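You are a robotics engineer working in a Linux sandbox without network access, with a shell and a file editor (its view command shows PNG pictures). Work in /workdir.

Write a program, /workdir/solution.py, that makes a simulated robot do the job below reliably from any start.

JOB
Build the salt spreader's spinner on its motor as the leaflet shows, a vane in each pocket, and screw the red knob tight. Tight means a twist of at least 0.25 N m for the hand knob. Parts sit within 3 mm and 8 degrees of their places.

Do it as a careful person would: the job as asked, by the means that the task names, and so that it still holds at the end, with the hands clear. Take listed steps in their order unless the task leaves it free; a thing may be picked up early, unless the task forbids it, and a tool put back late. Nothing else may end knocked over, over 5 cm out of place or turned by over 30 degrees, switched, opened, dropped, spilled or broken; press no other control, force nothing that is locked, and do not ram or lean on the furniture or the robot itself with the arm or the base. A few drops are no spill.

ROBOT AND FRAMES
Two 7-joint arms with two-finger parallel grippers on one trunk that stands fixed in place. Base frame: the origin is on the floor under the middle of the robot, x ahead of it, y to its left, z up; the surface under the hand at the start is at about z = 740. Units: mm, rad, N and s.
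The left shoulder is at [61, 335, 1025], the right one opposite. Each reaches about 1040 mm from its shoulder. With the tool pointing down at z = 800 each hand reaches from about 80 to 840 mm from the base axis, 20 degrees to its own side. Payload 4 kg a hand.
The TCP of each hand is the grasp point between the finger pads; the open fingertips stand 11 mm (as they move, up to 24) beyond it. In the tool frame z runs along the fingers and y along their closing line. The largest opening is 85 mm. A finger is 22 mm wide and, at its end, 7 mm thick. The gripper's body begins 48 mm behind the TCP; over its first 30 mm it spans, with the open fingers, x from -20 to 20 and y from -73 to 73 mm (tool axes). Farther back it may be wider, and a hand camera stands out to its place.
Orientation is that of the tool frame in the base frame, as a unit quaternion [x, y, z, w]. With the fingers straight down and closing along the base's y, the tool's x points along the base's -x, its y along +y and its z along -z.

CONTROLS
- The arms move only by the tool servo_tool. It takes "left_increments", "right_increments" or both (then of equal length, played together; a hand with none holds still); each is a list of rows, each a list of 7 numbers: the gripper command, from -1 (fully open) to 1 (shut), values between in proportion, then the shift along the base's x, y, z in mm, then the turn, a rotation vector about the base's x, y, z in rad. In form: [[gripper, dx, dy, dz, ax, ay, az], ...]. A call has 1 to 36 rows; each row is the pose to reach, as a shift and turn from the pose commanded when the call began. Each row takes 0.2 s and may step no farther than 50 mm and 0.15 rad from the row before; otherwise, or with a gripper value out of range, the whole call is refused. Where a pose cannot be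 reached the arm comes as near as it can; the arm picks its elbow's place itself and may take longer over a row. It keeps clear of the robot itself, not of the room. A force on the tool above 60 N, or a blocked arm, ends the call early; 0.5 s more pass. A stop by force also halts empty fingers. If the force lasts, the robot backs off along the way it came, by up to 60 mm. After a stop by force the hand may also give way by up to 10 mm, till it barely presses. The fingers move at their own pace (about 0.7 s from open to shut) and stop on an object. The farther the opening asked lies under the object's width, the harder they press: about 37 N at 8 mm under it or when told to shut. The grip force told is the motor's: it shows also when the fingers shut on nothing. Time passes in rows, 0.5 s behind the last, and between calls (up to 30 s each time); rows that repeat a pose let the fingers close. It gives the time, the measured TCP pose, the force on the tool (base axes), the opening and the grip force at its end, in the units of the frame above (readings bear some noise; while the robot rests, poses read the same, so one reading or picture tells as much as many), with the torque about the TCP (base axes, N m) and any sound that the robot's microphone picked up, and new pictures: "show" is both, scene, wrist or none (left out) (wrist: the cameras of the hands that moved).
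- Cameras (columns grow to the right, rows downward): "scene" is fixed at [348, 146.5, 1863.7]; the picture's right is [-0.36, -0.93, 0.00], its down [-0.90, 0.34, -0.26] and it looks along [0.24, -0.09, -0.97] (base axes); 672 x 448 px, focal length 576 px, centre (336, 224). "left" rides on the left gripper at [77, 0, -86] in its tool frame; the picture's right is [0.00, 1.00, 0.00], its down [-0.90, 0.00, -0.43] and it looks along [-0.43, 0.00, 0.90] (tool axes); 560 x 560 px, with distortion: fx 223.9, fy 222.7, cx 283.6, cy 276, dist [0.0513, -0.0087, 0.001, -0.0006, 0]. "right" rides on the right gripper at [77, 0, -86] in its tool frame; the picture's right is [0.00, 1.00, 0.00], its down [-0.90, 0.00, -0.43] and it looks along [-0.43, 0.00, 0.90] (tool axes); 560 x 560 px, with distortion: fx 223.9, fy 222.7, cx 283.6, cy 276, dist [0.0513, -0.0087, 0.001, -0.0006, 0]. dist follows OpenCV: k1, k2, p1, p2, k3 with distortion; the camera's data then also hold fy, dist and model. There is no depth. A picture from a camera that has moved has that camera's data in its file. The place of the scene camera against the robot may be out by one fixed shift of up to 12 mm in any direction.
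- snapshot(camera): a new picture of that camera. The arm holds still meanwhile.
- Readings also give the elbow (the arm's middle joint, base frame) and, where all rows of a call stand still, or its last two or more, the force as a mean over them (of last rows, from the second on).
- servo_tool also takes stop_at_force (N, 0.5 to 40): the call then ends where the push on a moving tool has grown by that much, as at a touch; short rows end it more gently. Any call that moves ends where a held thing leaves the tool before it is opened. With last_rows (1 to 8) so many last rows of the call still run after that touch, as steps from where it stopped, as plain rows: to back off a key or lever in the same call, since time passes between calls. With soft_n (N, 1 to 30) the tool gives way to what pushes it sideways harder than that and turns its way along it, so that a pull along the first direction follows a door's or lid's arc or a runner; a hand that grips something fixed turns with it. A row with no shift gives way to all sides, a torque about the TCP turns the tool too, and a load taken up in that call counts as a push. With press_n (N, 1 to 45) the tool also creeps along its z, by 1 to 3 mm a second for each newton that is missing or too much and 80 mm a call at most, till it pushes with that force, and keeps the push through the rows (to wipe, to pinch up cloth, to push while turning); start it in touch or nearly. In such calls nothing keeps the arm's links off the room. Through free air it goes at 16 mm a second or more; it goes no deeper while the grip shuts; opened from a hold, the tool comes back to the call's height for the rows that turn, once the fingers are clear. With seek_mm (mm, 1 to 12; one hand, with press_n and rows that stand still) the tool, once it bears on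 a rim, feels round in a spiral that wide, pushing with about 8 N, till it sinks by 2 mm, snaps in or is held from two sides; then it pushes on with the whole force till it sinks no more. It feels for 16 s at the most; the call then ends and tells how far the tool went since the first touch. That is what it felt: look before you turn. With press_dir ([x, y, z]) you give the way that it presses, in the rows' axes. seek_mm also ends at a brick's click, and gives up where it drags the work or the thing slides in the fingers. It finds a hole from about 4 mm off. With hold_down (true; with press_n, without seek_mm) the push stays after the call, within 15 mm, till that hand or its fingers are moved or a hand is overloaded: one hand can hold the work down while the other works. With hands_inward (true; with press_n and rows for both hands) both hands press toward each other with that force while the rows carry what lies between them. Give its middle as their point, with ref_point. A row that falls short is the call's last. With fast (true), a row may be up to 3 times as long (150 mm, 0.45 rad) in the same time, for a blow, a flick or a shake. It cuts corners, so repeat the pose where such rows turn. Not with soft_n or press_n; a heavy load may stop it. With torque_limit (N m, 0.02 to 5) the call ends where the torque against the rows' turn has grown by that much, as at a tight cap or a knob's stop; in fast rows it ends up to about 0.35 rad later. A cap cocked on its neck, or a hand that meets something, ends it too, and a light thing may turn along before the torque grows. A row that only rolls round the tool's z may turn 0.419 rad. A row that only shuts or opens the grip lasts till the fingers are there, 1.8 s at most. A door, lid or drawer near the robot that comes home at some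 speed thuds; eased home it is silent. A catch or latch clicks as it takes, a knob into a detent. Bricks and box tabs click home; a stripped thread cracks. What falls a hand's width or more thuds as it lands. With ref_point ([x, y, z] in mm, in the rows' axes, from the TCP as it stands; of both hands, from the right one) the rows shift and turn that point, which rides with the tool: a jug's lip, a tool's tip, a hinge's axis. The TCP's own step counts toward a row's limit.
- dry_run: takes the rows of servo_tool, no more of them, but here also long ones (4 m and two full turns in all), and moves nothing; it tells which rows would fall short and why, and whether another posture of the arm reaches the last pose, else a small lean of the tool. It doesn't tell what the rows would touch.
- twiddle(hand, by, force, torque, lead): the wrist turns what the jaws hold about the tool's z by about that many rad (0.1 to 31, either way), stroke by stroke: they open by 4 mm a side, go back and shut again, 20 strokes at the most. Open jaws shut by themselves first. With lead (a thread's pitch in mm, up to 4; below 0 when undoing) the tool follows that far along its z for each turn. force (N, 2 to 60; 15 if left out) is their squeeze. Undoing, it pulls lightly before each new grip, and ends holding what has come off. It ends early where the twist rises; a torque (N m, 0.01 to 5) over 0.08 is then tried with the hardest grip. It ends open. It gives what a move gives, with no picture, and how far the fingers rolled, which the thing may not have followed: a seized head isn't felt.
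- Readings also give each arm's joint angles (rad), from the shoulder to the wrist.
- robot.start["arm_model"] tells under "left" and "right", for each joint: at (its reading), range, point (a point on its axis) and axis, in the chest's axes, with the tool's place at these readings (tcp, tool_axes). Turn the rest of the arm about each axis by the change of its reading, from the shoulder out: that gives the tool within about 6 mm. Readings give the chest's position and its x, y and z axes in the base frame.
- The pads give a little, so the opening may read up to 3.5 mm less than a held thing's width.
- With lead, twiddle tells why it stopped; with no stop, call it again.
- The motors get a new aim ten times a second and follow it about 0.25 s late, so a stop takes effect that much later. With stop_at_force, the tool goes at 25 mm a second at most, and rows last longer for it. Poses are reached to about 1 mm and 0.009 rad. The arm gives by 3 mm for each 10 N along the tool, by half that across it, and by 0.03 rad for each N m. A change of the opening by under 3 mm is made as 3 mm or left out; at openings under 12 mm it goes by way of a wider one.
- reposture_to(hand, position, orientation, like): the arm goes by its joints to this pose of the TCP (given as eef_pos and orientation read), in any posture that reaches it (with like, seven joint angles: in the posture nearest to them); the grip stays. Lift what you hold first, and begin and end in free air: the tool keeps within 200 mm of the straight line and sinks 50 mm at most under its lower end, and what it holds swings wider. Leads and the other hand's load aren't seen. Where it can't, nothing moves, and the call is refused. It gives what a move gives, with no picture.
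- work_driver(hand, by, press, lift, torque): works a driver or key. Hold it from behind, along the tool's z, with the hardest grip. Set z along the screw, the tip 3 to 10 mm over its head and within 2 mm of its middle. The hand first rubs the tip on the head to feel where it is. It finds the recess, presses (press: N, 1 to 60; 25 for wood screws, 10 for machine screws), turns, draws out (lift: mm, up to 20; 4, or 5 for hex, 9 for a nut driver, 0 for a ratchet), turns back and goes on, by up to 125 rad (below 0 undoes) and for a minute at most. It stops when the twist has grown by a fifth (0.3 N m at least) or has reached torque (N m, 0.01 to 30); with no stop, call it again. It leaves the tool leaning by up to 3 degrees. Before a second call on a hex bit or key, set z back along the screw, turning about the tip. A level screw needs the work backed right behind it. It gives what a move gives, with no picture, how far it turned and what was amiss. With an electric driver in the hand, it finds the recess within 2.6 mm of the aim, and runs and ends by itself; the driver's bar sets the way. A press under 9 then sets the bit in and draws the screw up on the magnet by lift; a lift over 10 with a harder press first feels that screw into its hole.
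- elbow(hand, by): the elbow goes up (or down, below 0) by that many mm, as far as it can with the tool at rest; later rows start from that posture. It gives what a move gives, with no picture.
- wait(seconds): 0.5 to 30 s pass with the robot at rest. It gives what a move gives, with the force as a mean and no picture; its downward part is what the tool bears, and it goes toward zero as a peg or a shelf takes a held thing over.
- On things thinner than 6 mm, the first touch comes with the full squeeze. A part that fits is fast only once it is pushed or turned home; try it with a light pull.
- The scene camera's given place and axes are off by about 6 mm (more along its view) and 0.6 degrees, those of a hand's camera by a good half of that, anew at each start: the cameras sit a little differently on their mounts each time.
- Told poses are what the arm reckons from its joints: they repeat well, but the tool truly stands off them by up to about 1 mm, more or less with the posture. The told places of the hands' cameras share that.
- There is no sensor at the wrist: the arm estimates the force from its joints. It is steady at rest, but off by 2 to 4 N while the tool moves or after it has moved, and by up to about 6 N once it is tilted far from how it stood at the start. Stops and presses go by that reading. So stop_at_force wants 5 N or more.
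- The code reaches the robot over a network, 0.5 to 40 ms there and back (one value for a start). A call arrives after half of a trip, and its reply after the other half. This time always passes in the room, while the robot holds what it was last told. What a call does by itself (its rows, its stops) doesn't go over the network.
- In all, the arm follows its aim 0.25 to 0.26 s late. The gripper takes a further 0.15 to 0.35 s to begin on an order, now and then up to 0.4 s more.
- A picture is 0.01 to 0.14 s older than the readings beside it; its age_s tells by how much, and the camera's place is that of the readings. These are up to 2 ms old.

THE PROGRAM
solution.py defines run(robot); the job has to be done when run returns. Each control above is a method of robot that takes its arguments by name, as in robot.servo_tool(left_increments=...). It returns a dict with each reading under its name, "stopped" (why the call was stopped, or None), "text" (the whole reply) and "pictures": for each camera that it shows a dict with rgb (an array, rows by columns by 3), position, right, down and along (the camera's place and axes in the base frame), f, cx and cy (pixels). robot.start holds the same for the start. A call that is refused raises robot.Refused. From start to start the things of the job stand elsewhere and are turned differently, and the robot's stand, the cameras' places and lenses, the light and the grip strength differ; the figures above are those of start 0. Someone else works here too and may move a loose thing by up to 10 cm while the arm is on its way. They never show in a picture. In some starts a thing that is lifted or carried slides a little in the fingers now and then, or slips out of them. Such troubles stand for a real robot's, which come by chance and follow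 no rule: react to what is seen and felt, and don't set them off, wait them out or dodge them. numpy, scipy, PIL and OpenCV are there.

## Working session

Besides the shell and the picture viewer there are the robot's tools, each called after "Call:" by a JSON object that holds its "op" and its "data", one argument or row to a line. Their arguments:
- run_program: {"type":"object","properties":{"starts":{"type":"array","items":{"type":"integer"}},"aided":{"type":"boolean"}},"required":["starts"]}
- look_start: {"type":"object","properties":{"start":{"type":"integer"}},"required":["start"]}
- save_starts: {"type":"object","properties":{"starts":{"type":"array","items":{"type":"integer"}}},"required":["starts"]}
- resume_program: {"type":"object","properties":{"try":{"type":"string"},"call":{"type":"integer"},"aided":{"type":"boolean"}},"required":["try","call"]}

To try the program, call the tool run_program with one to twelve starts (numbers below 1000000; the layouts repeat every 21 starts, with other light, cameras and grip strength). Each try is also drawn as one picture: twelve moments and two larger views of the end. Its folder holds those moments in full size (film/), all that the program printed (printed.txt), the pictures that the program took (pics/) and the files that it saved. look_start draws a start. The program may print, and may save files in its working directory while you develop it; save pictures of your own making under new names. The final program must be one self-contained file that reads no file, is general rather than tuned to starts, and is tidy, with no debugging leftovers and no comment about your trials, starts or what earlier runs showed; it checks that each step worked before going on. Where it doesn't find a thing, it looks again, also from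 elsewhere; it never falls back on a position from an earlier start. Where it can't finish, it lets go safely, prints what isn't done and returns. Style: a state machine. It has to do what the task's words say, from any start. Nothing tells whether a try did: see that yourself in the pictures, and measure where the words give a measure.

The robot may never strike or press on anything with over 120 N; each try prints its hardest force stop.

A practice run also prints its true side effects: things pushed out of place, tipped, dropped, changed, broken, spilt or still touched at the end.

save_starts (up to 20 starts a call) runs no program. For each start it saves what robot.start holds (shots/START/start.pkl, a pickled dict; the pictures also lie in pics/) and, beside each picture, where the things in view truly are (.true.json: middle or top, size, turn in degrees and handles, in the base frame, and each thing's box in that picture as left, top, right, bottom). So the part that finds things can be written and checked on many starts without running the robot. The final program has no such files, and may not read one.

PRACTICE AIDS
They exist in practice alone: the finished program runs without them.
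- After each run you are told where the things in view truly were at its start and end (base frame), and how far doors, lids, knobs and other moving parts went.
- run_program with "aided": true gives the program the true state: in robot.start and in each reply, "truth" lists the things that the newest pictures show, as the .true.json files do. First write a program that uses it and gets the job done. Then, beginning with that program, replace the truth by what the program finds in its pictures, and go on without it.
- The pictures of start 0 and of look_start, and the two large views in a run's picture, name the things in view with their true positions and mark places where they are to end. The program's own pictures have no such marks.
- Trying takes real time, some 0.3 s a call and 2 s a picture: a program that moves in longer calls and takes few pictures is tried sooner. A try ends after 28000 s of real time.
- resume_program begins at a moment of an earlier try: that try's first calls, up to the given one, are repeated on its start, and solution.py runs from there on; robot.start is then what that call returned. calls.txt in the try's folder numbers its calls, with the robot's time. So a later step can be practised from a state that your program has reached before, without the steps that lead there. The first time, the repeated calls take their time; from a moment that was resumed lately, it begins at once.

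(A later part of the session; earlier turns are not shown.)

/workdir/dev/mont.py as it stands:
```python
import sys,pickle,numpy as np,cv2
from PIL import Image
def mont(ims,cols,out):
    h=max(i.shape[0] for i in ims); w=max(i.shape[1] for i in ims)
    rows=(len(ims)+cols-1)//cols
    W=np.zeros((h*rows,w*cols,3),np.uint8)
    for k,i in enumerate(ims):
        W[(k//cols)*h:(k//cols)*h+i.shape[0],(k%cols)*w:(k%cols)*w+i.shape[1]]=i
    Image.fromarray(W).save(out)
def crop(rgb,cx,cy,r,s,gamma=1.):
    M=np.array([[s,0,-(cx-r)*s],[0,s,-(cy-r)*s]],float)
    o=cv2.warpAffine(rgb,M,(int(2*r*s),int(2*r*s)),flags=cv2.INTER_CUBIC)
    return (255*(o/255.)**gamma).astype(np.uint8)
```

```bash
cd /workdir; cat src/d_hand.py src/e_planning.py
```

```text
# ---------------------------------------------------------------- the hands

MAX_GAP = 85.0
WRIST_BACK = 309.5      # from the TCP back to the wrist's middle
SHOULDERS = {"left": np.array([60.0, 333.0, 1025.0]), "right": np.array([60.0, -333.0, 1025.0])}
EASY_JOINTS = {"left": [0.1, 0.35, -0.55, 1.35, 0.2, 1.5, 2.5], "right": [-0.5, 0.3, -1.1, 1.4, 0.27, 1.6, 2.5]}


class Setback(Exception):
    """A step did not go as planned and has to be thought over."""


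class Stance:
    """Where a hand is to be: the TCP, the camera side's heading (not wrapped) and the fingers' lean."""

    def __init__(self, t, heading, lean):
        self.t, self.heading, self.lean = np.array(t, float), heading, lean

    @property
    def pose(self):
        return Pose(self.t, tool_axes(self.heading, self.lean))

    def shifted(self, by):
        return Stance(self.t + by, self.heading, self.lean)

    def raised(self, by):
        return self.shifted(UP * by)

    def at_least(self, z):
        return self.raised(max(z - self.t[2], 0))

    def toward(self, other, share):
        return Stance(self.t + share * (other.t - self.t), self.heading + share * (other.heading - self.heading),
                      self.lean + share * (other.lean - self.lean))


def looking_at(point, distance, heading, lean):
    """The stance from which the hand's camera looks straight at the point."""
    return Stance(np.asarray(point) - tool_axes(heading, lean) @ CAMERA.out([0, 0, distance]), heading, lean)


def in_steps(stances, pace):
    """The way from the first stance through the others, cut into steps of at most pace mm."""
    way = []
    for last, stance in zip(stances, stances[1:]):
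        turn = np.hypot(stance.heading - last.heading, stance.lean - last.lean)
        count = int(max(1, np.ceil(np.linalg.norm(stance.t - last.t) / pace), np.ceil(turn / 0.125)))
        way += [last.toward(stance, (i + 1) / count) for i in range(count)] + [stance]
    return way


class Hand:
    """One arm with its gripper and camera."""

    def __init__(self, robot, side):
        self.robot, self.side = robot, side
        self.sign = 1 if side == "right" else -1
        self.heading = self.sign * PI
        self.grip = -1.0
        self.mount = np.zeros(6)
        self.motor = None       # the motor's pose as this arm reckons it
        self.read(robot.start)

    def read(self, reply):
        side = self.side
        self.pose = Pose(reply[side + "_eef_pos"], Rotation.from_quat(reply[side + "_orientation"]).as_matrix())
        self.aim = self.pose
        self.gap = float(reply[side + "_finger_gap"])
        self.joints = np.array(reply[side + "_joint angles"], float)
        closing = self.pose.R[:, 1]
        self.heading += wrap(np.arctan2(closing[0], -closing[1]) - self.heading)
        return reply

    @property
    def stance(self):
        return Stance(self.pose.t, self.heading, float(np.arctan2(self.pose.R[2, 0], -self.pose.R[2, 2])))

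    def wrist(self, stance):
        """The way from the shoulder to the wrist in that stance."""
        return stance.t - WRIST_BACK * stance.pose.R[:, 2] - SHOULDERS[self.side]

    def strain(self, stance):
        """How awkward that stance is for the arm; infinite if it is out of reach."""
        wrist, turn = self.wrist(stance), self.sign * stance.heading
        reach = np.linalg.norm(wrist)
        if not (320 < reach < 730 and -2.0 < turn < 3.4) or flat_distance(wrist + SHOULDERS[self.side], (0, 0)) < 230:
            return np.inf
        if np.arccos(unit(wrist) @ stance.pose.R[:, 2]) - np.arccos(reach / 735) > 1.85:
            return np.inf
        return (max(reach - 685, 0) / 15) ** 2 + (max(400 - reach, 0) / 30) ** 2 + 0.25 * (turn - 0.8) ** 2

    def send(self, poses, **options):
        """Plays these poses as rows. Returns why the call was stopped, or None."""
        rows = [[self.grip, *map(float, pose.t - self.aim.t), *map(float, rot_vector(pose.R @ self.aim.R.T))]
                for pose in poses]
        reply = self.read(self.robot.servo_tool(**{self.side + "_increments": rows}, **options))
        if not reply["stopped"] and "press_n" not in options and np.linalg.norm(self.pose.t - poses[-1].t) < 6:
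            self.aim = poses[-1]
        return reply["stopped"]

    def move(self, *stances, pace=40.0, **options):
        """Moves through the stances. Returns why it was stopped, or None."""
        way = in_steps([self.stance, *stances], pace)
        while way:
            turned = np.abs([stance.heading - self.heading for stance in way[:36]])
            count = int(np.argmax(np.append(turned, PI) > 2.8))
            stopped = self.send([stance.pose for stance in way[:count]], **options)
            if stopped:
                return stopped
            way = way[count:]
        return None

    def go(self, *stances, **options):
        """Moves through free air and makes sure that the hand arrives."""
        stopped = self.move(*stances, **options)
        error = self.pose.inverse() @ stances[-1].pose
        if stopped or np.linalg.norm(error.t) > 5 or np.linalg.norm(rot_vector(error.R)) > 0.05:
            raise Setback(f"the {self.side} hand did not get through: {stopped or 'out of reach'}")

    def feel_in(self, width):
        """Presses down lightly and feels round for the hole."""
        return self.send([self.aim] * 3, press_n=9, press_dir=[0, 0, -1], seek_mm=width)

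    def set_gap(self, gap):
        grip = float(np.clip(1 - 2 * gap / MAX_GAP, -1, 1))
        if grip != self.grip:
            self.grip = grip
            self.send([self.aim] * 2)

    def take_easy_posture(self):
        """Brings an arm whose shoulder is wound up into the posture that reaches the whole bench."""
        if abs(self.joints[0] - EASY_JOINTS[self.side][0]) > 1.4:
            self.read(self.robot.reposture_to(
                hand=self.side, position=self.pose.t.tolist(), like=EASY_JOINTS[self.side],
                orientation=Rotation.from_matrix(self.pose.R).as_quat().tolist()))

    def look(self):
        picture = self.robot.snapshot(camera=self.side)["pictures"][self.side]
        return View(picture, self.pose.t, self.gap, self.mount)


# ---------------------------------------------------------------- the bench

COUNTS = {"disc": 1, "cone": 1, "knob": 1, "seal": 1, "washer": 1, "agitator": 1, "hub": 1, "vane": 4}
FARTHEST_SIGHT = 520.0


class Bench:
    """What is known of the things on the bench."""

    def __init__(self):
        self.motor = self.leaflet = None
        self.loose, self.built = [], []

    def things(self, but=None):
        return [thing for thing in (self.motor, self.leaflet, *self.built, *self.loose) if thing not in (None, but)]

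    def ready(self, kind):
        return [thing for thing in self.loose if thing.kind == kind and not thing.doubted]

    def missing(self, held=None):
        """The kinds of which fewer parts are known than the job has."""
        away = [thing.kind for thing in (*self.built, held) if thing]
        return [kind for kind, count in COUNTS.items() if len(self.ready(kind)) + away.count(kind) < count]

    def notice(self, view, held=None):
        """Checks the loose parts against the picture, and looks in it for those that are missing."""
        for thing in list(self.loose):
            self.check(view, thing, [*self.things(thing), *filter(None, [held])])
        for kind in self.missing(held):
            sure = [thing for thing in (*self.things(), held) if thing and not thing.doubted]
            for thing in find(view, kind, sure):
                thing.seen_from = np.linalg.norm(thing.pose.t - view.camera.t)
                if thing.seen_from < FARTHEST_SIGHT:
                    self.add(thing)

    def check(self, view, thing, others):
        distance = np.linalg.norm(thing.pose.t - view.camera.t)
        share = shown_share(view, thing, others)[0]
        if distance > FARTHEST_SIGHT or share < 0.6:
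            return
        seen = refine(view, Thing(thing.kind, thing.pose), ON_TABLE, others, (4, 3, 2, 2, 1.5, 1.5))
        if believable(view, seen, others, 0.5):
            if distance < thing.seen_from + 60 or flat_distance(seen.pose.t, thing.pose.t) > 4:
                thing.pose = Pose([*seen.pose.t[:2], thing.pose.t[2]], seen.pose.R)
                thing.score, thing.seen_from = seen.score, distance
            thing.doubted = False
        elif share > 0.85:
            thing.doubted = True

    def add(self, thing):
        """Takes a newly found part for the doubted one that it overlaps, or else for the nearest of its kind."""
        self.loose = [old for old in self.loose if not overlaps(thing, old)]
        if thing.kind not in self.missing() or sum(t.kind == thing.kind for t in self.things()) >= COUNTS[thing.kind]:
            doubted = [old for old in self.loose if old.doubted and old.kind == thing.kind]
            if doubted:
                self.loose.remove(min(doubted, key=lambda old: flat_distance(old.pose.t, thing.pose.t)))
        self.loose.append(thing)


# ---------------------------------------------------------------- planning

def clearance(poses, balls, obstacles):
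    """The least room between the obstacles and the balls that ride on these poses."""
    centres = np.concatenate([pose.out(balls[:, :3]) for pose in poses])
    radii = np.tile(balls[:, 3], len(poses))
    if (centres[:, 2] - radii).min() < TABLE_Z + 0.5:
        return -1.0
    least = 60.0
    for thing in obstacles:
        local = thing.pose.into(centres)
        near = np.linalg.norm(local, axis=1) - radii < np.hypot(thing.shape.radius, thing.shape.height) + least
        if near.any():
            least = min(least, (thing.shape.distance(local[near]) - radii[near]).min())
    return least


def load_balls(kind, held):
    """Balls in the tool frame that cover a held part."""
    shape = SHAPES[kind]
    across = np.linspace(-0.9, 0.9, 11 if kind == "disc" else 5) * shape.radius
    grid = np.array(list(itertools.product(across, across, [5.0])))
    middles = grid[shape.distance(grid) < 2] * [1, 1, 0] + [0, 0, shape.height / 2]
    return np.c_[held.out(middles), np.full(len(middles), shape.height / 2)]


def within_reach(hand, stance):
    """The stance, drawn toward the shoulder as far as the arm needs."""
    wrist = hand.wrist(stance)
    allowed = np.sqrt(max(705 ** 2 - wrist[2] ** 2, 1.0))
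    return stance.shifted(np.append(wrist[:2], 0) * min(allowed / np.hypot(*wrist[:2]) - 1, 0))


def route(hand, goal, balls, obstacles):
    """The stances by which the hand gets to the goal, clear of the obstacles."""
    start = hand.stance
    wanted = min(25.0, *(clearance([end.pose], balls, obstacles) - 1 for end in (start, goal)))
    ways = [[goal]]
    for z in TABLE_Z + np.array([0, 130, 200, 260, 330]):
        z = max(z, start.t[2], goal.t[2])
        first, last = (within_reach(hand, end.at_least(z)) for end in (start, goal))
        middle = first.toward(last, 0.5)
        ways += [[first, last, goal], [first, within_reach(hand, middle.shifted([-150, 0, 0])), last, goal]]
    best = (1.0, None)
    for way in ways:
        steps = in_steps([start, *way], 15.0)
        if max(np.linalg.norm(hand.wrist(step)) for step in steps) > 733:
            continue
        room = clearance([step.pose for step in steps], balls, obstacles)
        if room >= wanted:
            return way
        best = max(best, (room, way), key=lambda option: option[0])
    if best[1] is None:
        raise Setback(f"no clear way for the {hand.side} hand")
    return best[1]


class Grip:
    """How a kind of part is taken."""

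    def __init__(self, width, band, leans, turn=0.0, every=None, squeeze=None):
        self.width = width          # between the pads
        self.band = band            # the heights on the part that the pads may cover
        self.leans = leans          # the best one first
        self.turn, self.every = turn, every     # headings against the part's yaw; any if every is None
        self.shut = 0.0 if squeeze is None else width - squeeze

    def headings(self, thing):
        first, step = (thing.pose.yaw + self.turn, self.every) if self.every else (0.0, PI / 12)
        return [h for h in first + step * np.arange(-int(7 / step), int(7 / step) + 1) if abs(h) < 3.4]

    def stance(self, thing, heading, lean):
        """The stance in which the pads cover the band, their lower corner at its foot."""
        low, high = self.band
        middle, slope = (high - low) / 2, np.tan(max(lean, 1e-3))
        ahead = (min(middle / slope, 2 * PAD_HALF / np.cos(lean) - middle * slope) - middle * slope) / 2
        corner = thing.pose.t + UP * low - ahead * np.array([np.cos(heading), np.sin(heading), 0])
        return Stance(corner - tool_axes(heading, lean) @ [-PAD_HALF, 0, fingertip(self.width)], heading, lean)


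GRIPS = {"seal": Grip(42, (2, 10), (0.58, 0.5), squeeze=4),
         "hub": Grip(52, (2.5, 20), (0.58, 0.5)),
         "disc": Grip(35.6, (11.5, 24), (0.47, 0.55)),
         "vane": Grip(11.4, (9, 28), (0.2, 0.35, 0.5, 0.05), every=PI),
         "cone": Grip(58, (4, 15.5), (0.4, 0.3, 0.5)),
         "agitator": Grip(32, (6, 18), (0.5, 0.35, 0.62), turn=PI / 4, every=PI / 2),
         "washer": Grip(34, (1.8, 8), (0.5, 0.35, 0.62)),
         "knob": Grip(38, (10, 28), (0.0,), every=PI / 3)}
ANY_LEANS = (0.3, 0.1, 0.5, 0.7)
SLACK = 13.0            # how much wider than the part the fingers open
HOVER = 55.0            # how high over a grasp the hand stops to look


def placing(held, target, heading, period=None):
    """The stance, near that heading, which brings the held part upright to the target."""
    lean = float(np.arctan2(held.R[0, 2], -held.R[2, 2]))
    if period:
        heading += wrap(target.yaw - Pose(R=tool_axes(heading, lean) @ held.R).yaw, period)
    return Stance(target.t - tool_axes(heading, lean) @ held.t, heading, lean)


def effort(hand, stance, rise, gap, obstacles):
    """The cost of coming down into that stance from rise mm higher; infinite if it can't be done."""
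    strain = max(hand.strain(stance), hand.strain(stance.raised(rise)))
    if strain == np.inf:
        return strain
    room = clearance([stance.raised(z).pose for z in np.linspace(0, rise, int(rise / 18) + 2)], hand_balls(gap), obstacles)
    return strain + (max(12 - room, 0) / 4) ** 2 if room > 1.0 else np.inf


def pick_effort(hand, thing, stance, obstacles):
    cost = effort(hand, stance, HOVER, GRIPS[thing.kind].width + SLACK, obstacles)
    eye = stance.raised(HOVER).pose.out(CAMERA.t)
    points = thing.pose.out(thing.shape.core[::1 + len(thing.shape.core) // 12])
    if cost < np.inf and any(hides(other, points, unit(eye - points)).any() for other in obstacles):
        cost += 4
    return cost


def best_placing(hand, kind, held, target, rise, obstacles, any_yaw=False):
    """The cost and the stance with which the hand best sets the held part on the target."""
    period = None if any_yaw or kind == "knob" else SHAPES[kind].period
    step = period or PI / 4
    options = [placing(held, target, target.yaw + step * turn, period) for turn in range(-int(7 / step), int(7 / step) + 1)]
    costs = [effort(hand, stance, rise, GRIPS[kind].width + SLACK, obstacles) for stance in options]
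    return min(costs), options[int(np.argmin(costs))]


class Plan:
    """A part, the hand and stance that take it, and where it is to go."""

    def __init__(self, hand, part, pick, target, cost, aside):
        self.hand, self.part, self.pick, self.target, self.cost = hand, part, pick, target, cost
        self.aside = aside      # whether the target is a free spot on the table, not the part's seat
        self.grip = GRIPS[part.kind]


def best_plan(hands, parts, target_for, rise, obstacles, failures=(), aside=False):
    """The cheapest way to bring one of the parts to target_for(hand), or None."""
    picks = []
    for part, hand in itertools.product(parts, hands):
        grip, others = GRIPS[part.kind], [thing for thing in obstacles if thing is not part]
        for (rank, lean), heading in itertools.product(enumerate(ANY_LEANS if aside else grip.leans), grip.headings(part)):
            stance = grip.stance(part, heading, lean)
            cost = 1.5 * rank + 4 * max(hand.sign * part.pose.t[1] + 20, 0) / 100
            cost += 5 * sum(side == hand.side and abs(heading - failed) < 0.4 for side, failed in failures)
            picks.append((cost + hand.strain(stance), cost, hand, part, stance, others))
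    best = None
    for least, cost, hand, part, stance, others in sorted(picks, key=lambda pick: pick[0]):
        if least >= (best.cost if best else np.inf):
            break
        cost += pick_effort(hand, part, stance, others)
        if cost < (best.cost if best else np.inf):
            target = target_for(hand)
            cost += best_placing(hand, part.kind, stance.pose.inverse() @ part.pose, target, rise, others, aside)[0] / 2
            if cost < (best.cost if best else np.inf):
                best = Plan(hand, part, stance, target, cost, aside)
    return best


def free_spot(bench, part):
    """A place near the part, well clear of the spinner and of everything else."""
    axis = bench.motor.pose.t
    spots = np.array([(x, y, TABLE_Z + 5) for x in np.arange(430, 621, 10) for y in np.arange(-380, 381, 10)])
    room = np.min([thing.shape.distance(thing.pose.into(spots)) for thing in bench.things(part)], axis=0)
    room = np.minimum(room, np.hypot(*(spots - axis)[:, :2].T) - 130) - part.shape.radius
    best = np.argmax(6 * np.minimum(room, 55) - np.linalg.norm(spots - part.pose.t, axis=1))
    return upright(*spots[best, :2], TABLE_Z)
```

```bash
cd /workdir; cat src/f_job.py; cat dev/rec.py; cat dev/tplan.py; cat dev/lib.py
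```

```text
# ---------------------------------------------------------------- the job

class Step:
    """A step of the leaflet: a part and the height of its foot over the table when it sits."""

    def __init__(self, kind, seat, pocket=None):
        self.kind, self.seat, self.pocket = kind, seat, pocket
        self.name = kind if pocket is None else f"vane {pocket + 1}"
        self.entry = POCKET_DEPTH if kind == "vane" else max(SHAFT_TOP - seat, 0)     # where its fit begins
        self.rise = 40.0 if kind == "vane" else STUD_TOP + 14 - seat                  # where it is clear

    def place(self, motor, disc=None):
        if self.pocket is None:
            return motor @ upright(0, 0, self.seat)
        turn = rot_z(self.pocket * PI / 2)
        return disc @ Pose(turn @ [POCKET_MIDDLE, 0, DISC_FACE - POCKET_DEPTH], turn)


STEPS = [Step("seal", 45), Step("hub", 55), Step("disc", 75), *(Step("vane", 80, pocket) for pocket in (0, 1, 2, 3)),
         Step("cone", 84), Step("agitator", 118), Step("washer", 136), Step("knob", 144)]

PARKED = {"left": Stance([370, 400, 1010], -2.4, 0.1), "right": Stance([370, -400, 1010], 2.4, 0.1)}
# Heading, lean and distance of the pictures by which a camera is set against the motor.
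MOTOR_VIEWS = [(3.0, -0.3, 260), (1.6, 0.1, 260), (1.57, 0.58, 210), (0, 0.58, 210), (0, 0.3, 250)]
# Points of the table under which the right hand looks for things, and its heading; the left hand mirrors them.
LOOKOUTS = [(450, -200, 0.0), (660, -260, 0.0), (400, -20, 0.0), (500, -330, -1.2), (560, -330, 1.4), (560, -180, 3.0)]
TRIES_PER_STEP = 8
THREAD_PITCH, KNOB_TORQUE = 1.25, 0.45


class State(enum.Enum):
    FIND_MOTOR = enum.auto()
    SET_CAMERAS = enum.auto()
    SURVEY = enum.auto()
    CHOOSE = enum.auto()
    APPROACH = enum.auto()
    GRASP = enum.auto()
    CARRY = enum.auto()
    SET_DOWN = enum.auto()
    INSERT = enum.auto()
    SCREW = enum.auto()
    CHECK = enum.auto()
    RECOVER = enum.auto()
    FINISH = enum.auto()
    END = enum.auto()


class Job:
    """The state machine. Each state is the method of its name, which returns the next state."""

    def __init__(self, robot):
        self.robot = robot
        self.hands = [Hand(robot, "right"), Hand(robot, "left")]
        self.bench = Bench()
        self.steps = list(STEPS)
        self.plan = None
        self.held = None        # the pose of the plan's part in the tool frame, while it is held
        self.tries, self.failures = 0, []

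    def run(self):
        state = State.FIND_MOTOR
        while state is not State.END:
            try:
                state = getattr(self, state.name.lower())()
            except (Setback, self.robot.Refused) as setback:
                print(f"{state.name}: {setback}")
                self.tries += 1
                if state is State.FINISH:
                    break
                state = State.RECOVER if self.tries < 2 * TRIES_PER_STEP else State.FINISH
        if self.steps:
            print("Not done:", ", ".join(step.name for step in self.steps))
        else:
            print("The spinner is built and its knob is tight.")

    # ------------------------------------------------------------ helpers

    @property
    def step(self):
        return self.steps[0]

    def carried(self):
        """The held part where it is now, or None."""
        if self.held is None:
            return None
        self.plan.part.pose = self.plan.hand.pose @ self.held
        return self.plan.part

    def seat(self, hand):
        disc = next((thing.pose for thing in self.bench.built if thing.kind == "disc"), None)
        return self.step.place(hand.motor, disc)

    def travel(self, hand, goal):
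        """Takes the hand to the goal by a clear way, with the other one out of it."""
        for other in self.hands:
            if other is not hand and np.linalg.norm(other.pose.t - PARKED[other.side].t) > 20:
                other.go(*route(other, PARKED[other.side], hand_balls(other.gap), self.bench.things()))
        balls = hand_balls(hand.gap)
        if self.held is not None:
            balls = np.vstack([balls, load_balls(self.plan.part.kind, self.held)])
        hand.go(*route(hand, goal, balls, self.bench.things()), pace=40.0 if self.held is None else 30.0)

    def lookouts(self):
        """Pictures of the bench from one place after the other."""
        for (x, y, heading), hand in itertools.product(LOOKOUTS, self.hands):
            stance = looking_at((x, hand.sign * y, TABLE_Z), 340, hand.sign * heading, 0.44)
            if hand.strain(stance) < np.inf:
                self.travel(hand, stance)
                yield hand.look()

    # ------------------------------------------------------------ getting to know the bench

    def find_motor(self):
        first = [View(self.robot.start["pictures"][hand.side], hand.pose.t, hand.gap, hand.mount) for hand in self.hands]
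        for hand, view in zip(self.hands, first):
            hand.mount = mount_from_pads(view)
            hand.take_easy_posture()
        for view in itertools.chain(first, self.lookouts()):
            found = find(view, "motor")
            if found:
                self.bench.motor = found[0]
                return State.SET_CAMERAS
        print("The motor was not found.")
        return State.FINISH

    def set_cameras(self):
        """Sets each hand's camera, and its idea of the motor's place, by pictures from five sides."""
        bench = self.bench
        for hand in self.hands[::-1]:
            views = []
            for heading, lean, distance in MOTOR_VIEWS:
                self.travel(hand, looking_at(bench.motor.pose.out([0, 0, 100]), distance, hand.sign * heading, lean))
                views.append(hand.look())
            motor = Thing("motor", upright(*bench.motor.pose.t[:2], TABLE_Z, bench.motor.pose.yaw))
            hand.mount = calibrate(hand.mount, views, [(view, motor) for view in views], (7, 5, 4, 3, 2, 2, 1.5, 1.5))
            if np.mean([Outline.of(view, motor).support(motor.pose) for view in views]) < 0.6:
                raise Setback("the pictures of the motor don't agree")
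            hand.motor, bench.motor = upright(*motor.pose.t, motor.pose.yaw), motor
            for view in views[::-1]:
                bench.leaflet = bench.leaflet or find_leaflet(view)
            for view in views[::-2]:
                bench.notice(view)
        return State.SURVEY

    def survey(self):
        """Looks from place after place till every part that is still needed is known."""
        views = self.lookouts()
        while self.bench.missing() or not self.bench.leaflet:
            view = next(views, None)
            if view is None:
                break
            self.bench.leaflet = self.bench.leaflet or find_leaflet(view)
            self.bench.notice(view)
        if self.bench.ready(self.step.kind):
            return State.CHOOSE
        print(f"No {self.step.kind} was found.")
        return State.FINISH

    # ------------------------------------------------------------ taking a part

    def choose(self):
        """Picks the next part and the way to take it. One that is hard to get at is first moved aside."""
        if not self.steps or self.tries >= TRIES_PER_STEP:
            return State.FINISH
        bench, step = self.bench, self.step
        parts = bench.ready(step.kind)
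        if not parts:
            return State.SURVEY
        hemmed_in = self.under_spinner() if step.kind == "disc" else []
        self.plan = None if hemmed_in else best_plan(self.hands, parts, self.seat, step.rise, bench.things(), self.failures)
        for part in hemmed_in or parts:
            if self.plan is None:
                spot = free_spot(bench, part)
                self.plan = best_plan(self.hands, [part], lambda hand: spot, HOVER, bench.things(), self.failures, True)
        if self.plan is None:
            print(f"No way to take the {step.kind}.")
            return State.FINISH
        return State.APPROACH

    def under_spinner(self):
        """The loose parts that the disc and its vanes would put out of easy reach."""
        motor = self.bench.motor
        spinner = [motor] + [Thing("disc", motor.pose.shifted(UP * z)) for z in (75, 87, 99)]

        def hemmed_in(part):
            grip = GRIPS[part.kind]
            return all(pick_effort(hand, part, grip.stance(part, heading, lean), spinner) > 6
                       for hand in self.hands for lean in grip.leans for heading in grip.headings(part))

        return [part for part in self.bench.loose if part.kind != "disc" and not part.doubted
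                and flat_distance(part.pose.t, motor.pose.t) < 190 and hemmed_in(part)]

    def approach(self):
        """Goes over the part and looks at it from close by."""
        plan, hand, part = self.plan, self.plan.hand, self.plan.part
        hand.set_gap(plan.grip.width + SLACK)
        self.travel(hand, plan.pick.raised(HOVER))
        before = part.pose
        part.doubted, part.seen_from = True, np.inf
        self.bench.notice(hand.look())
        if part.doubted or part not in self.bench.loose:
            raise Setback(f"the {part.kind} is not where it was")
        turn = wrap(part.pose.yaw - before.yaw) if plan.grip.every else 0.0
        plan.pick = plan.grip.stance(part, plan.pick.heading + turn, plan.pick.lean)
        if pick_effort(hand, part, plan.pick, self.bench.things(part)) == np.inf:
            raise Setback(f"no room to take the {part.kind} this way")
        return State.GRASP

    def grasp(self):
        plan, hand, part = self.plan, self.plan.hand, self.plan.part
        hand.go(plan.pick.raised(HOVER - 15), pace=15)
        hand.go(plan.pick, pace=5, stop_at_force=10)
        if not self.sight_between_fingers(2.5):
            raise Setback(f"the {part.kind} is not between the fingers")
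        hand.set_gap(plan.grip.shut)
        if not self.still_held() or not self.sight_between_fingers(4.0):
            raise Setback(f"the fingers did not get the {part.kind}")
        self.bench.loose.remove(part)
        self.held = hand.pose.inverse() @ part.pose
        self.held.t[1] = 0.0
        hand.go(hand.stance.raised(HOVER), pace=12)
        return State.CARRY

    def sight_between_fingers(self, within):
        """Measures the part where it lies between the fingers. False if it isn't there."""
        part, view = self.plan.part, self.plan.hand.look()
        seen = refine(view, Thing(part.kind, part.pose), np.array([4, 4, 0.3, 1e-4, 1e-4, 0.2]), reaches=(5, 3, 2, 2, 1.5, 1.5))
        if not believable(view, seen, least_shown=0.2) or flat_distance(seen.pose.t, part.pose.t) > within:
            return False
        part.pose = seen.pose
        return True

    def still_held(self):
        return -5.5 < self.plan.hand.gap - self.plan.grip.width < 4.5

    # ------------------------------------------------------------ putting it in its place

    def carry(self):
        plan, hand = self.plan, self.plan.hand
        rise = HOVER if plan.aside else self.step.rise
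        cost, stance = best_placing(hand, plan.part.kind, self.held, plan.target, rise, self.bench.things(), plan.aside)
        if cost == np.inf:
            raise Setback(f"the {plan.part.kind} can't be set in as it is held")
        self.travel(hand, stance.raised(rise))
        if not self.still_held():
            raise Setback(f"the {plan.part.kind} has slipped out")
        if plan.aside:
            return State.SET_DOWN
        return State.SCREW if plan.part.kind == "knob" else State.INSERT

    def sight_in_hand(self):
        """Looks how the part lies in the fingers now, and returns the picture."""
        hand, part = self.plan.hand, self.carried()
        view = hand.look()
        level = rot_z(hand.heading)
        spin = 0.005 if part.kind in ("vane", "knob") else 0.15
        kept = refine(view, Thing(part.kind, part.pose), np.array([0.3, 0.3, 0.3, 0.003, 0.003, 0.005]), axes=level)
        slid = refine(view, Thing(part.kind, part.pose), np.array([5, 0.4, 5, 0.005, 0.15, spin]),
                      reaches=(8, 6, 4, 3, 2, 2, 1.5, 1.5), axes=level)
        seen = slid if slid.score > kept.score + 0.08 else kept
        if not self.still_held() or not believable(view, seen, least_shown=0.2):
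            raise Setback(f"the {part.kind} does not lie well in the fingers")
        self.held = hand.pose.inverse() @ seen.pose
        return view

    def set_down(self):
        plan, hand = self.plan, self.plan.hand
        self.bench.notice(self.sight_in_hand(), self.carried())
        down = placing(self.held, plan.target, hand.heading)
        hand.go(down.raised(HOVER - 10), pace=15)
        hand.move(down.raised(-0.5), pace=4, stop_at_force=8)
        self.bench.loose.append(self.let_go())
        hand.go(hand.stance.raised(HOVER), pace=15)
        self.bench.notice(hand.look())
        return State.CHOOSE

    def let_go(self):
        part = self.carried()
        self.held = None
        self.plan.hand.set_gap(self.plan.grip.width + SLACK)
        return part

    def insert(self):
        """Lowers the part down the shaft or into its pocket, feeling for the way in where it catches."""
        plan, hand, step = self.plan, self.plan.hand, self.step
        if step.kind == "vane":
            hand.go(hand.stance.raised(18 - step.rise), pace=12)
        view = self.sight_in_hand()
        if step.kind == "vane":
            self.sight_disc(view)
        seated = placing(self.held, self.seat(hand), hand.heading, plan.part.shape.period)
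        hand.go(seated.shifted(UP * (hand.pose.t[2] - seated.t[2])))
        hand.move(seated.raised(step.entry + 3), pace=4, stop_at_force=8)
        for _ in range(3):
            here = seated.shifted(np.append((hand.pose.t - seated.t)[:2], 0)) if _ else seated
            if not hand.move(here.raised(max(step.entry - 7, -1.5)), pace=1.5, stop_at_force=8) and step.entry > 6:
                hand.move(here.raised(-1.5), pace=4, stop_at_force=12)
            if not self.still_held() or hand.pose.t[2] - seated.t[2] < 1.5:
                return State.CHECK
            hand.feel_in(3)
        hand.move(seated.raised(step.rise), pace=8)
        raise Setback(f"the {step.kind} does not go in")

    def sight_disc(self, view):
        """Measures the disc anew, as it has some play on the shaft."""
        disc = next(thing for thing in self.bench.built if thing.kind == "disc")
        others = [*self.bench.built, self.bench.motor, self.carried()]
        seen = refine(view, Thing("disc", disc.pose), np.array([2, 2, 1, 0.005, 0.005, 0.08]), others, (6, 4, 3, 2, 1.5, 1.5))
        if seen.score < 0.6:
            raise Setback("the disc does not show")
        disc.pose = upright(*seen.pose.t, seen.pose.yaw)

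    def screw(self):
        plan, hand, step = self.plan, self.plan.hand, self.step
        self.sight_in_hand()
        seated = placing(self.held, self.seat(hand), hand.heading)
        hand.go(seated.raised(step.rise - 8), pace=5)
        hand.move(seated, pace=1.5, stop_at_force=6)
        for _ in range(6):
            reply = hand.read(self.robot.twiddle(hand=hand.side, by=31, force=25, torque=KNOB_TORQUE, lead=THREAD_PITCH))
            print(reply["text"])
            if reply["stopped"] or hand.pose.t[2] - seated.t[2] < 1:
                break
        return State.CHECK

    def check(self):
        """Lets go, draws back and looks whether the part sits."""
        hand, step = self.plan.hand, self.step
        part = self.let_go()
        hand.go(hand.stance.raised(max(step.rise, 45)), pace=12)
        view, seat = hand.look(), self.seat(hand)
        others = self.bench.things()
        turn = wrap(part.pose.yaw - seat.yaw, part.shape.period or 2 * PI)
        seen = refine(view, Thing(part.kind, Pose(seat.t, rot_z(part.pose.yaw - turn * (part.kind != "knob")))),
                      np.array([1.5, 1.5, 4, 0.01, 0.01, 0.1 if part.kind != "knob" else 1]), others, (4, 3, 2, 2, 1.5, 1.5))
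        print("check", step.name, seen.pose.t - seat.t, seen.score, believable(view, seen, others, 0.2))
        self.bench.built.append(Thing(part.kind, seat))
        self.steps.pop(0)
        self.tries, self.failures = 0, []
        return State.CHOOSE

    # ------------------------------------------------------------ setbacks and the end

    def recover(self):
        if self.plan is None:
            return State.FINISH if self.bench.motor is None else State.SET_CAMERAS
        hand = self.plan.hand
        self.failures.append((hand.side, self.plan.pick.heading))
        if self.held is not None and self.still_held():
            return State.CARRY
        self.held = None
        hand.set_gap(self.plan.grip.width + SLACK)
        hand.move(hand.stance.at_least(self.plan.pick.t[2] + HOVER), pace=15)
        return State.CHOOSE

    def finish(self):
        for hand in self.hands:
            hand.go(*route(hand, PARKED[hand.side], hand_balls(hand.gap), self.bench.things()))
        return State.END


def run(robot):
    Job(robot).run()


import pickle as _pk, time as _time
np.set_printoptions(precision=2,suppress=True,linewidth=200)
_n=[0]; _job=[None]; _t=[0.0]
_SHORT={'shaft seal':'seal','drive hub':'hub','spinner disc':'disc','spinner vane':'vane','clamp cone':'cone','salt agitator':'agitator','thrust washer':'washer','hand knob':'knob'}
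def _rec(self):
    r=self.robot.snapshot(camera=self.side); p=dict(r['pictures'][self.side])
    v=View(p,self.pose.t,self.gap,self.mount); _n[0]+=1; v.n=_n[0]; J=_job[0]
    p.update(tcp=v.tool.t,R=v.tool.R,gap=v.gap,mount=self.mount,truth=r.get('truth'),side=self.side,state=J._state,
             things=[(t.kind,t.pose.t,t.pose.R,t.doubted) for t in J.bench.things()],held=None if J.held is None else (J.plan.part.kind,J.held.t,J.held.R),
             part=J.plan and (J.plan.part.kind,J.plan.part.pose.t,J.plan.part.pose.R))
    _pk.dump(p,open(f'v_{_n[0]:03d}.pkl','wb'))
    s=f'    look {v.n}'
    if J.plan and r.get('truth'):
        q=(self.pose@J.held) if J.held is not None else J.plan.part.pose
        T=[x for x in r['truth'] if _SHORT.get(x['name'])==J.plan.part.kind]
        if T:
            x=min(T,key=lambda x:flat_distance(x['centre'],q.t)); s+=f" true {x['centre']} yaw {x['yaw']} tilt {x['tilt']} | mine {q.out([0,0,J.plan.part.shape.height/2])} {np.degrees(q.yaw):.1f} tilt {np.degrees(q.tilt):.1f}"
    print(s); return v
Hand.look=_rec
_send=Hand.send
def _s(self,poses,**o):
    st=_send(self,poses,**o); r=self._r
    t=[l for l in r['text'].split('\n') if not any(w in l for w in ('_eef','_orien','_ft_','_wrist','_finger','_grasp','_joint','_elbow','chest','allow a turn','mean force','time:','truth'))]
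    print(f"    {self.side[0]} t={r['time']:.0f} n={len(poses)} {self.pose.t} h={self.heading:.2f} l={self.stance.lean:.2f} err={self.pose.t-poses[-1].t} F={np.array(r[self.side+'_ft_force'])} gap={self.gap} {o if o else ''} {' '.join(t)[:230]}")
    return st
Hand.send=_s
_read=Hand.read
def _r(self,reply): self._r=reply; return _read(self,reply)
Hand.read=_r
def _wrap(name):
    f=getattr(Job,name)
    def g(self):
        _job[0]=self; self._state=name; t0=_time.process_time(); print(f'{name.upper()} [{self.steps[0].name if self.steps else ""}]')
        try: return f(self)
        finally:
            if name=='choose' and self.plan: p=self.plan; print(f'  plan {p.hand.side} {p.part.kind} {p.part.pose.t} h={p.pick.heading:.2f} l={p.pick.lean} cost={p.cost:.1f} aside={p.aside and p.target.t}')
            if name in('set_cameras','survey'):
                for h in self.hands: print('  mount',h.side,h.mount[:3],np.degrees(h.mount[3:]),h.motor and (h.motor.t,np.degrees(h.motor.yaw).round(2)))
                for t in self.bench.things(): print('  ',t.kind,t.pose.t,round(np.degrees(t.pose.yaw)),round(t.score,2),t.doubted)
            if _time.process_time()-t0>3: print(f'  cpu {_time.process_time()-t0:.1f}')
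    setattr(Job,name,g)
for _x in State:
    if _x is not State.END: _wrap(_x.name.lower())
from lib import *
class FR:
    def __init__(s,n): s.start=pickle.load(open(f'/workdir/shots/{n}/start.pkl','rb'))
LEAF={0:(824,285,-2),1:(812,201,-4),2:(802,308,0),3:(805,143,-1),4:(810,261,1),5:(813,268,-1),6:(805,304,-2),7:(812,266,-1),8:(808,289,2),9:(800,178,-5),10:(804,207,3),11:(809,280,0),12:(806,201,4),13:(804,200,1),14:(802,271,-1),15:(802,127,4),16:(815,224,1),17:(816,264,-2),18:(802,190,2),19:(814,212,-1)}
def sim(s,verbose=True):
    J=Job(FR(s)); T=truth(s); J.bench.motor=T[-1]; J.bench.loose=T[:-1]; x,y,a=LEAF[s]; J.bench.leaflet=Thing('leaflet',upright(x,y,740,np.radians(a)))
    if len(T)!=12: print(s,'only',len(T))
    def at(h,st): h.pose=st.pose; h.heading=st.heading
    for h in J.hands: h.motor=T[-1].pose; at(h,PARKED[h.side])
    out=[]; t0=time.time()
    while J.steps:
        if not J.bench.ready(J.step.kind): J.steps.pop(0); continue
        r=J.choose()
        if r is not State.APPROACH: out.append(f'FAIL {J.step.name}'); break
        p=J.plan; h=p.hand; h.gap=p.grip.width+SLACK
        w1=route(h,p.pick.raised(HOVER),hand_balls(h.gap),J.bench.things()); at(h,p.pick.raised(HOVER))
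        J.bench.loose.remove(p.part); held=p.pick.pose.inverse()@p.part.pose
        rise=HOVER if p.aside else J.step.rise
        c,st=best_placing(h,p.part.kind,held,p.target,rise,J.bench.things(),p.aside)
        room=clearance([st.pose],hand_balls(h.gap),J.bench.things()); room0=clearance([p.pick.pose],hand_balls(h.gap),J.bench.things())
        w2=route(h,st.raised(rise),np.vstack([hand_balls(p.grip.width),load_balls(p.part.kind,held)]),J.bench.things()); at(h,st.raised(rise))
        p.part.pose=st.pose@held
        out.append(f'{p.part.kind[:4]}{"*" if p.aside else ""} {h.side[0]} {p.pick.heading:.1f}>{st.heading:.1f} l{p.pick.lean} c{p.cost:.0f} r{room0:.0f}/{room:.0f}')
        if p.aside: J.bench.loose.append(p.part)
        else: J.bench.built.append(Thing(p.part.kind,p.target)); J.steps.pop(0)
    print(s,f'{time.time()-t0:.0f}s',' | '.join(out))
if __name__=='__main__':
  for s in (map(int,sys.argv[1:]) if sys.argv[1:] else range(20)): sim(s)
import glob,pickle,json,sys,time
for f in sorted(glob.glob('/workdir/src/[a-y]_*.py')): exec(compile(open(f).read(),f,'exec'))
from mont import *
np.set_printoptions(precision=2,suppress=True,linewidth=170)
def oldview(run,n,mount=np.zeros(6)):
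    p=pickle.load(open(f'/workdir/runs/{run}/v_{n}.pkl','rb')); v=View(p,p['tcp'],p['gap'],mount if mount is not None else p['mount']); v.rec=p; return v
def startview(s,h):
    S=pickle.load(open(f'/workdir/shots/{s}/start.pkl','rb'))
    return View(S['pictures'][h],S[h+'_eef_pos'],S[h+'_finger_gap'],np.zeros(6))
def overlay(v,thing,others=(),size=320,pad=8,gamma=.8,text=None):
    o=Outline.of(v,thing,others); uv=o.drawn(thing.pose)[0] if len(o.edges) else v.project(thing.pose.t[None])
    c=(uv.max(0)+uv.min(0))/2; r=np.ptp(uv,axis=0).max()/2+pad; s=size/2/r
    im=crop(v.rgb,c[0],c[1],r+.01,s,gamma)[:size,:size].copy()
    for u in uv: cv2.circle(im,tuple(int(round(a*4)) for a in (u-c+r)*s),4,(0,255,0),-1,cv2.LINE_AA,2)
    if text: cv2.putText(im,text,(3,14),0,.45,(255,255,0),1)
    return im
def fm(m): return f'{m[:3]} {np.degrees(m[3:6])}'
KIND={'shaft seal':'seal','drive hub':'hub','spinner disc':'disc','spinner vane':'vane','clamp cone':'cone','salt agitator':'agitator','thrust washer':'washer','hand knob':'knob'}
def truth(s):
    out=[]
    for c in ('scene','left','right'):
        for x in json.load(open(f'/workdir/shots/{s}/pics/000_{c}.true.json'))['things']:
            if x['name'] in KIND and not any(flat_distance(t.pose.t,x['centre'])<3 for t in out):
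                out.append(Thing(KIND[x['name']],upright(*x['centre'][:2],740,np.radians(x['yaw']))))
    return out+[Thing('motor',upright(660,0,740))]
```

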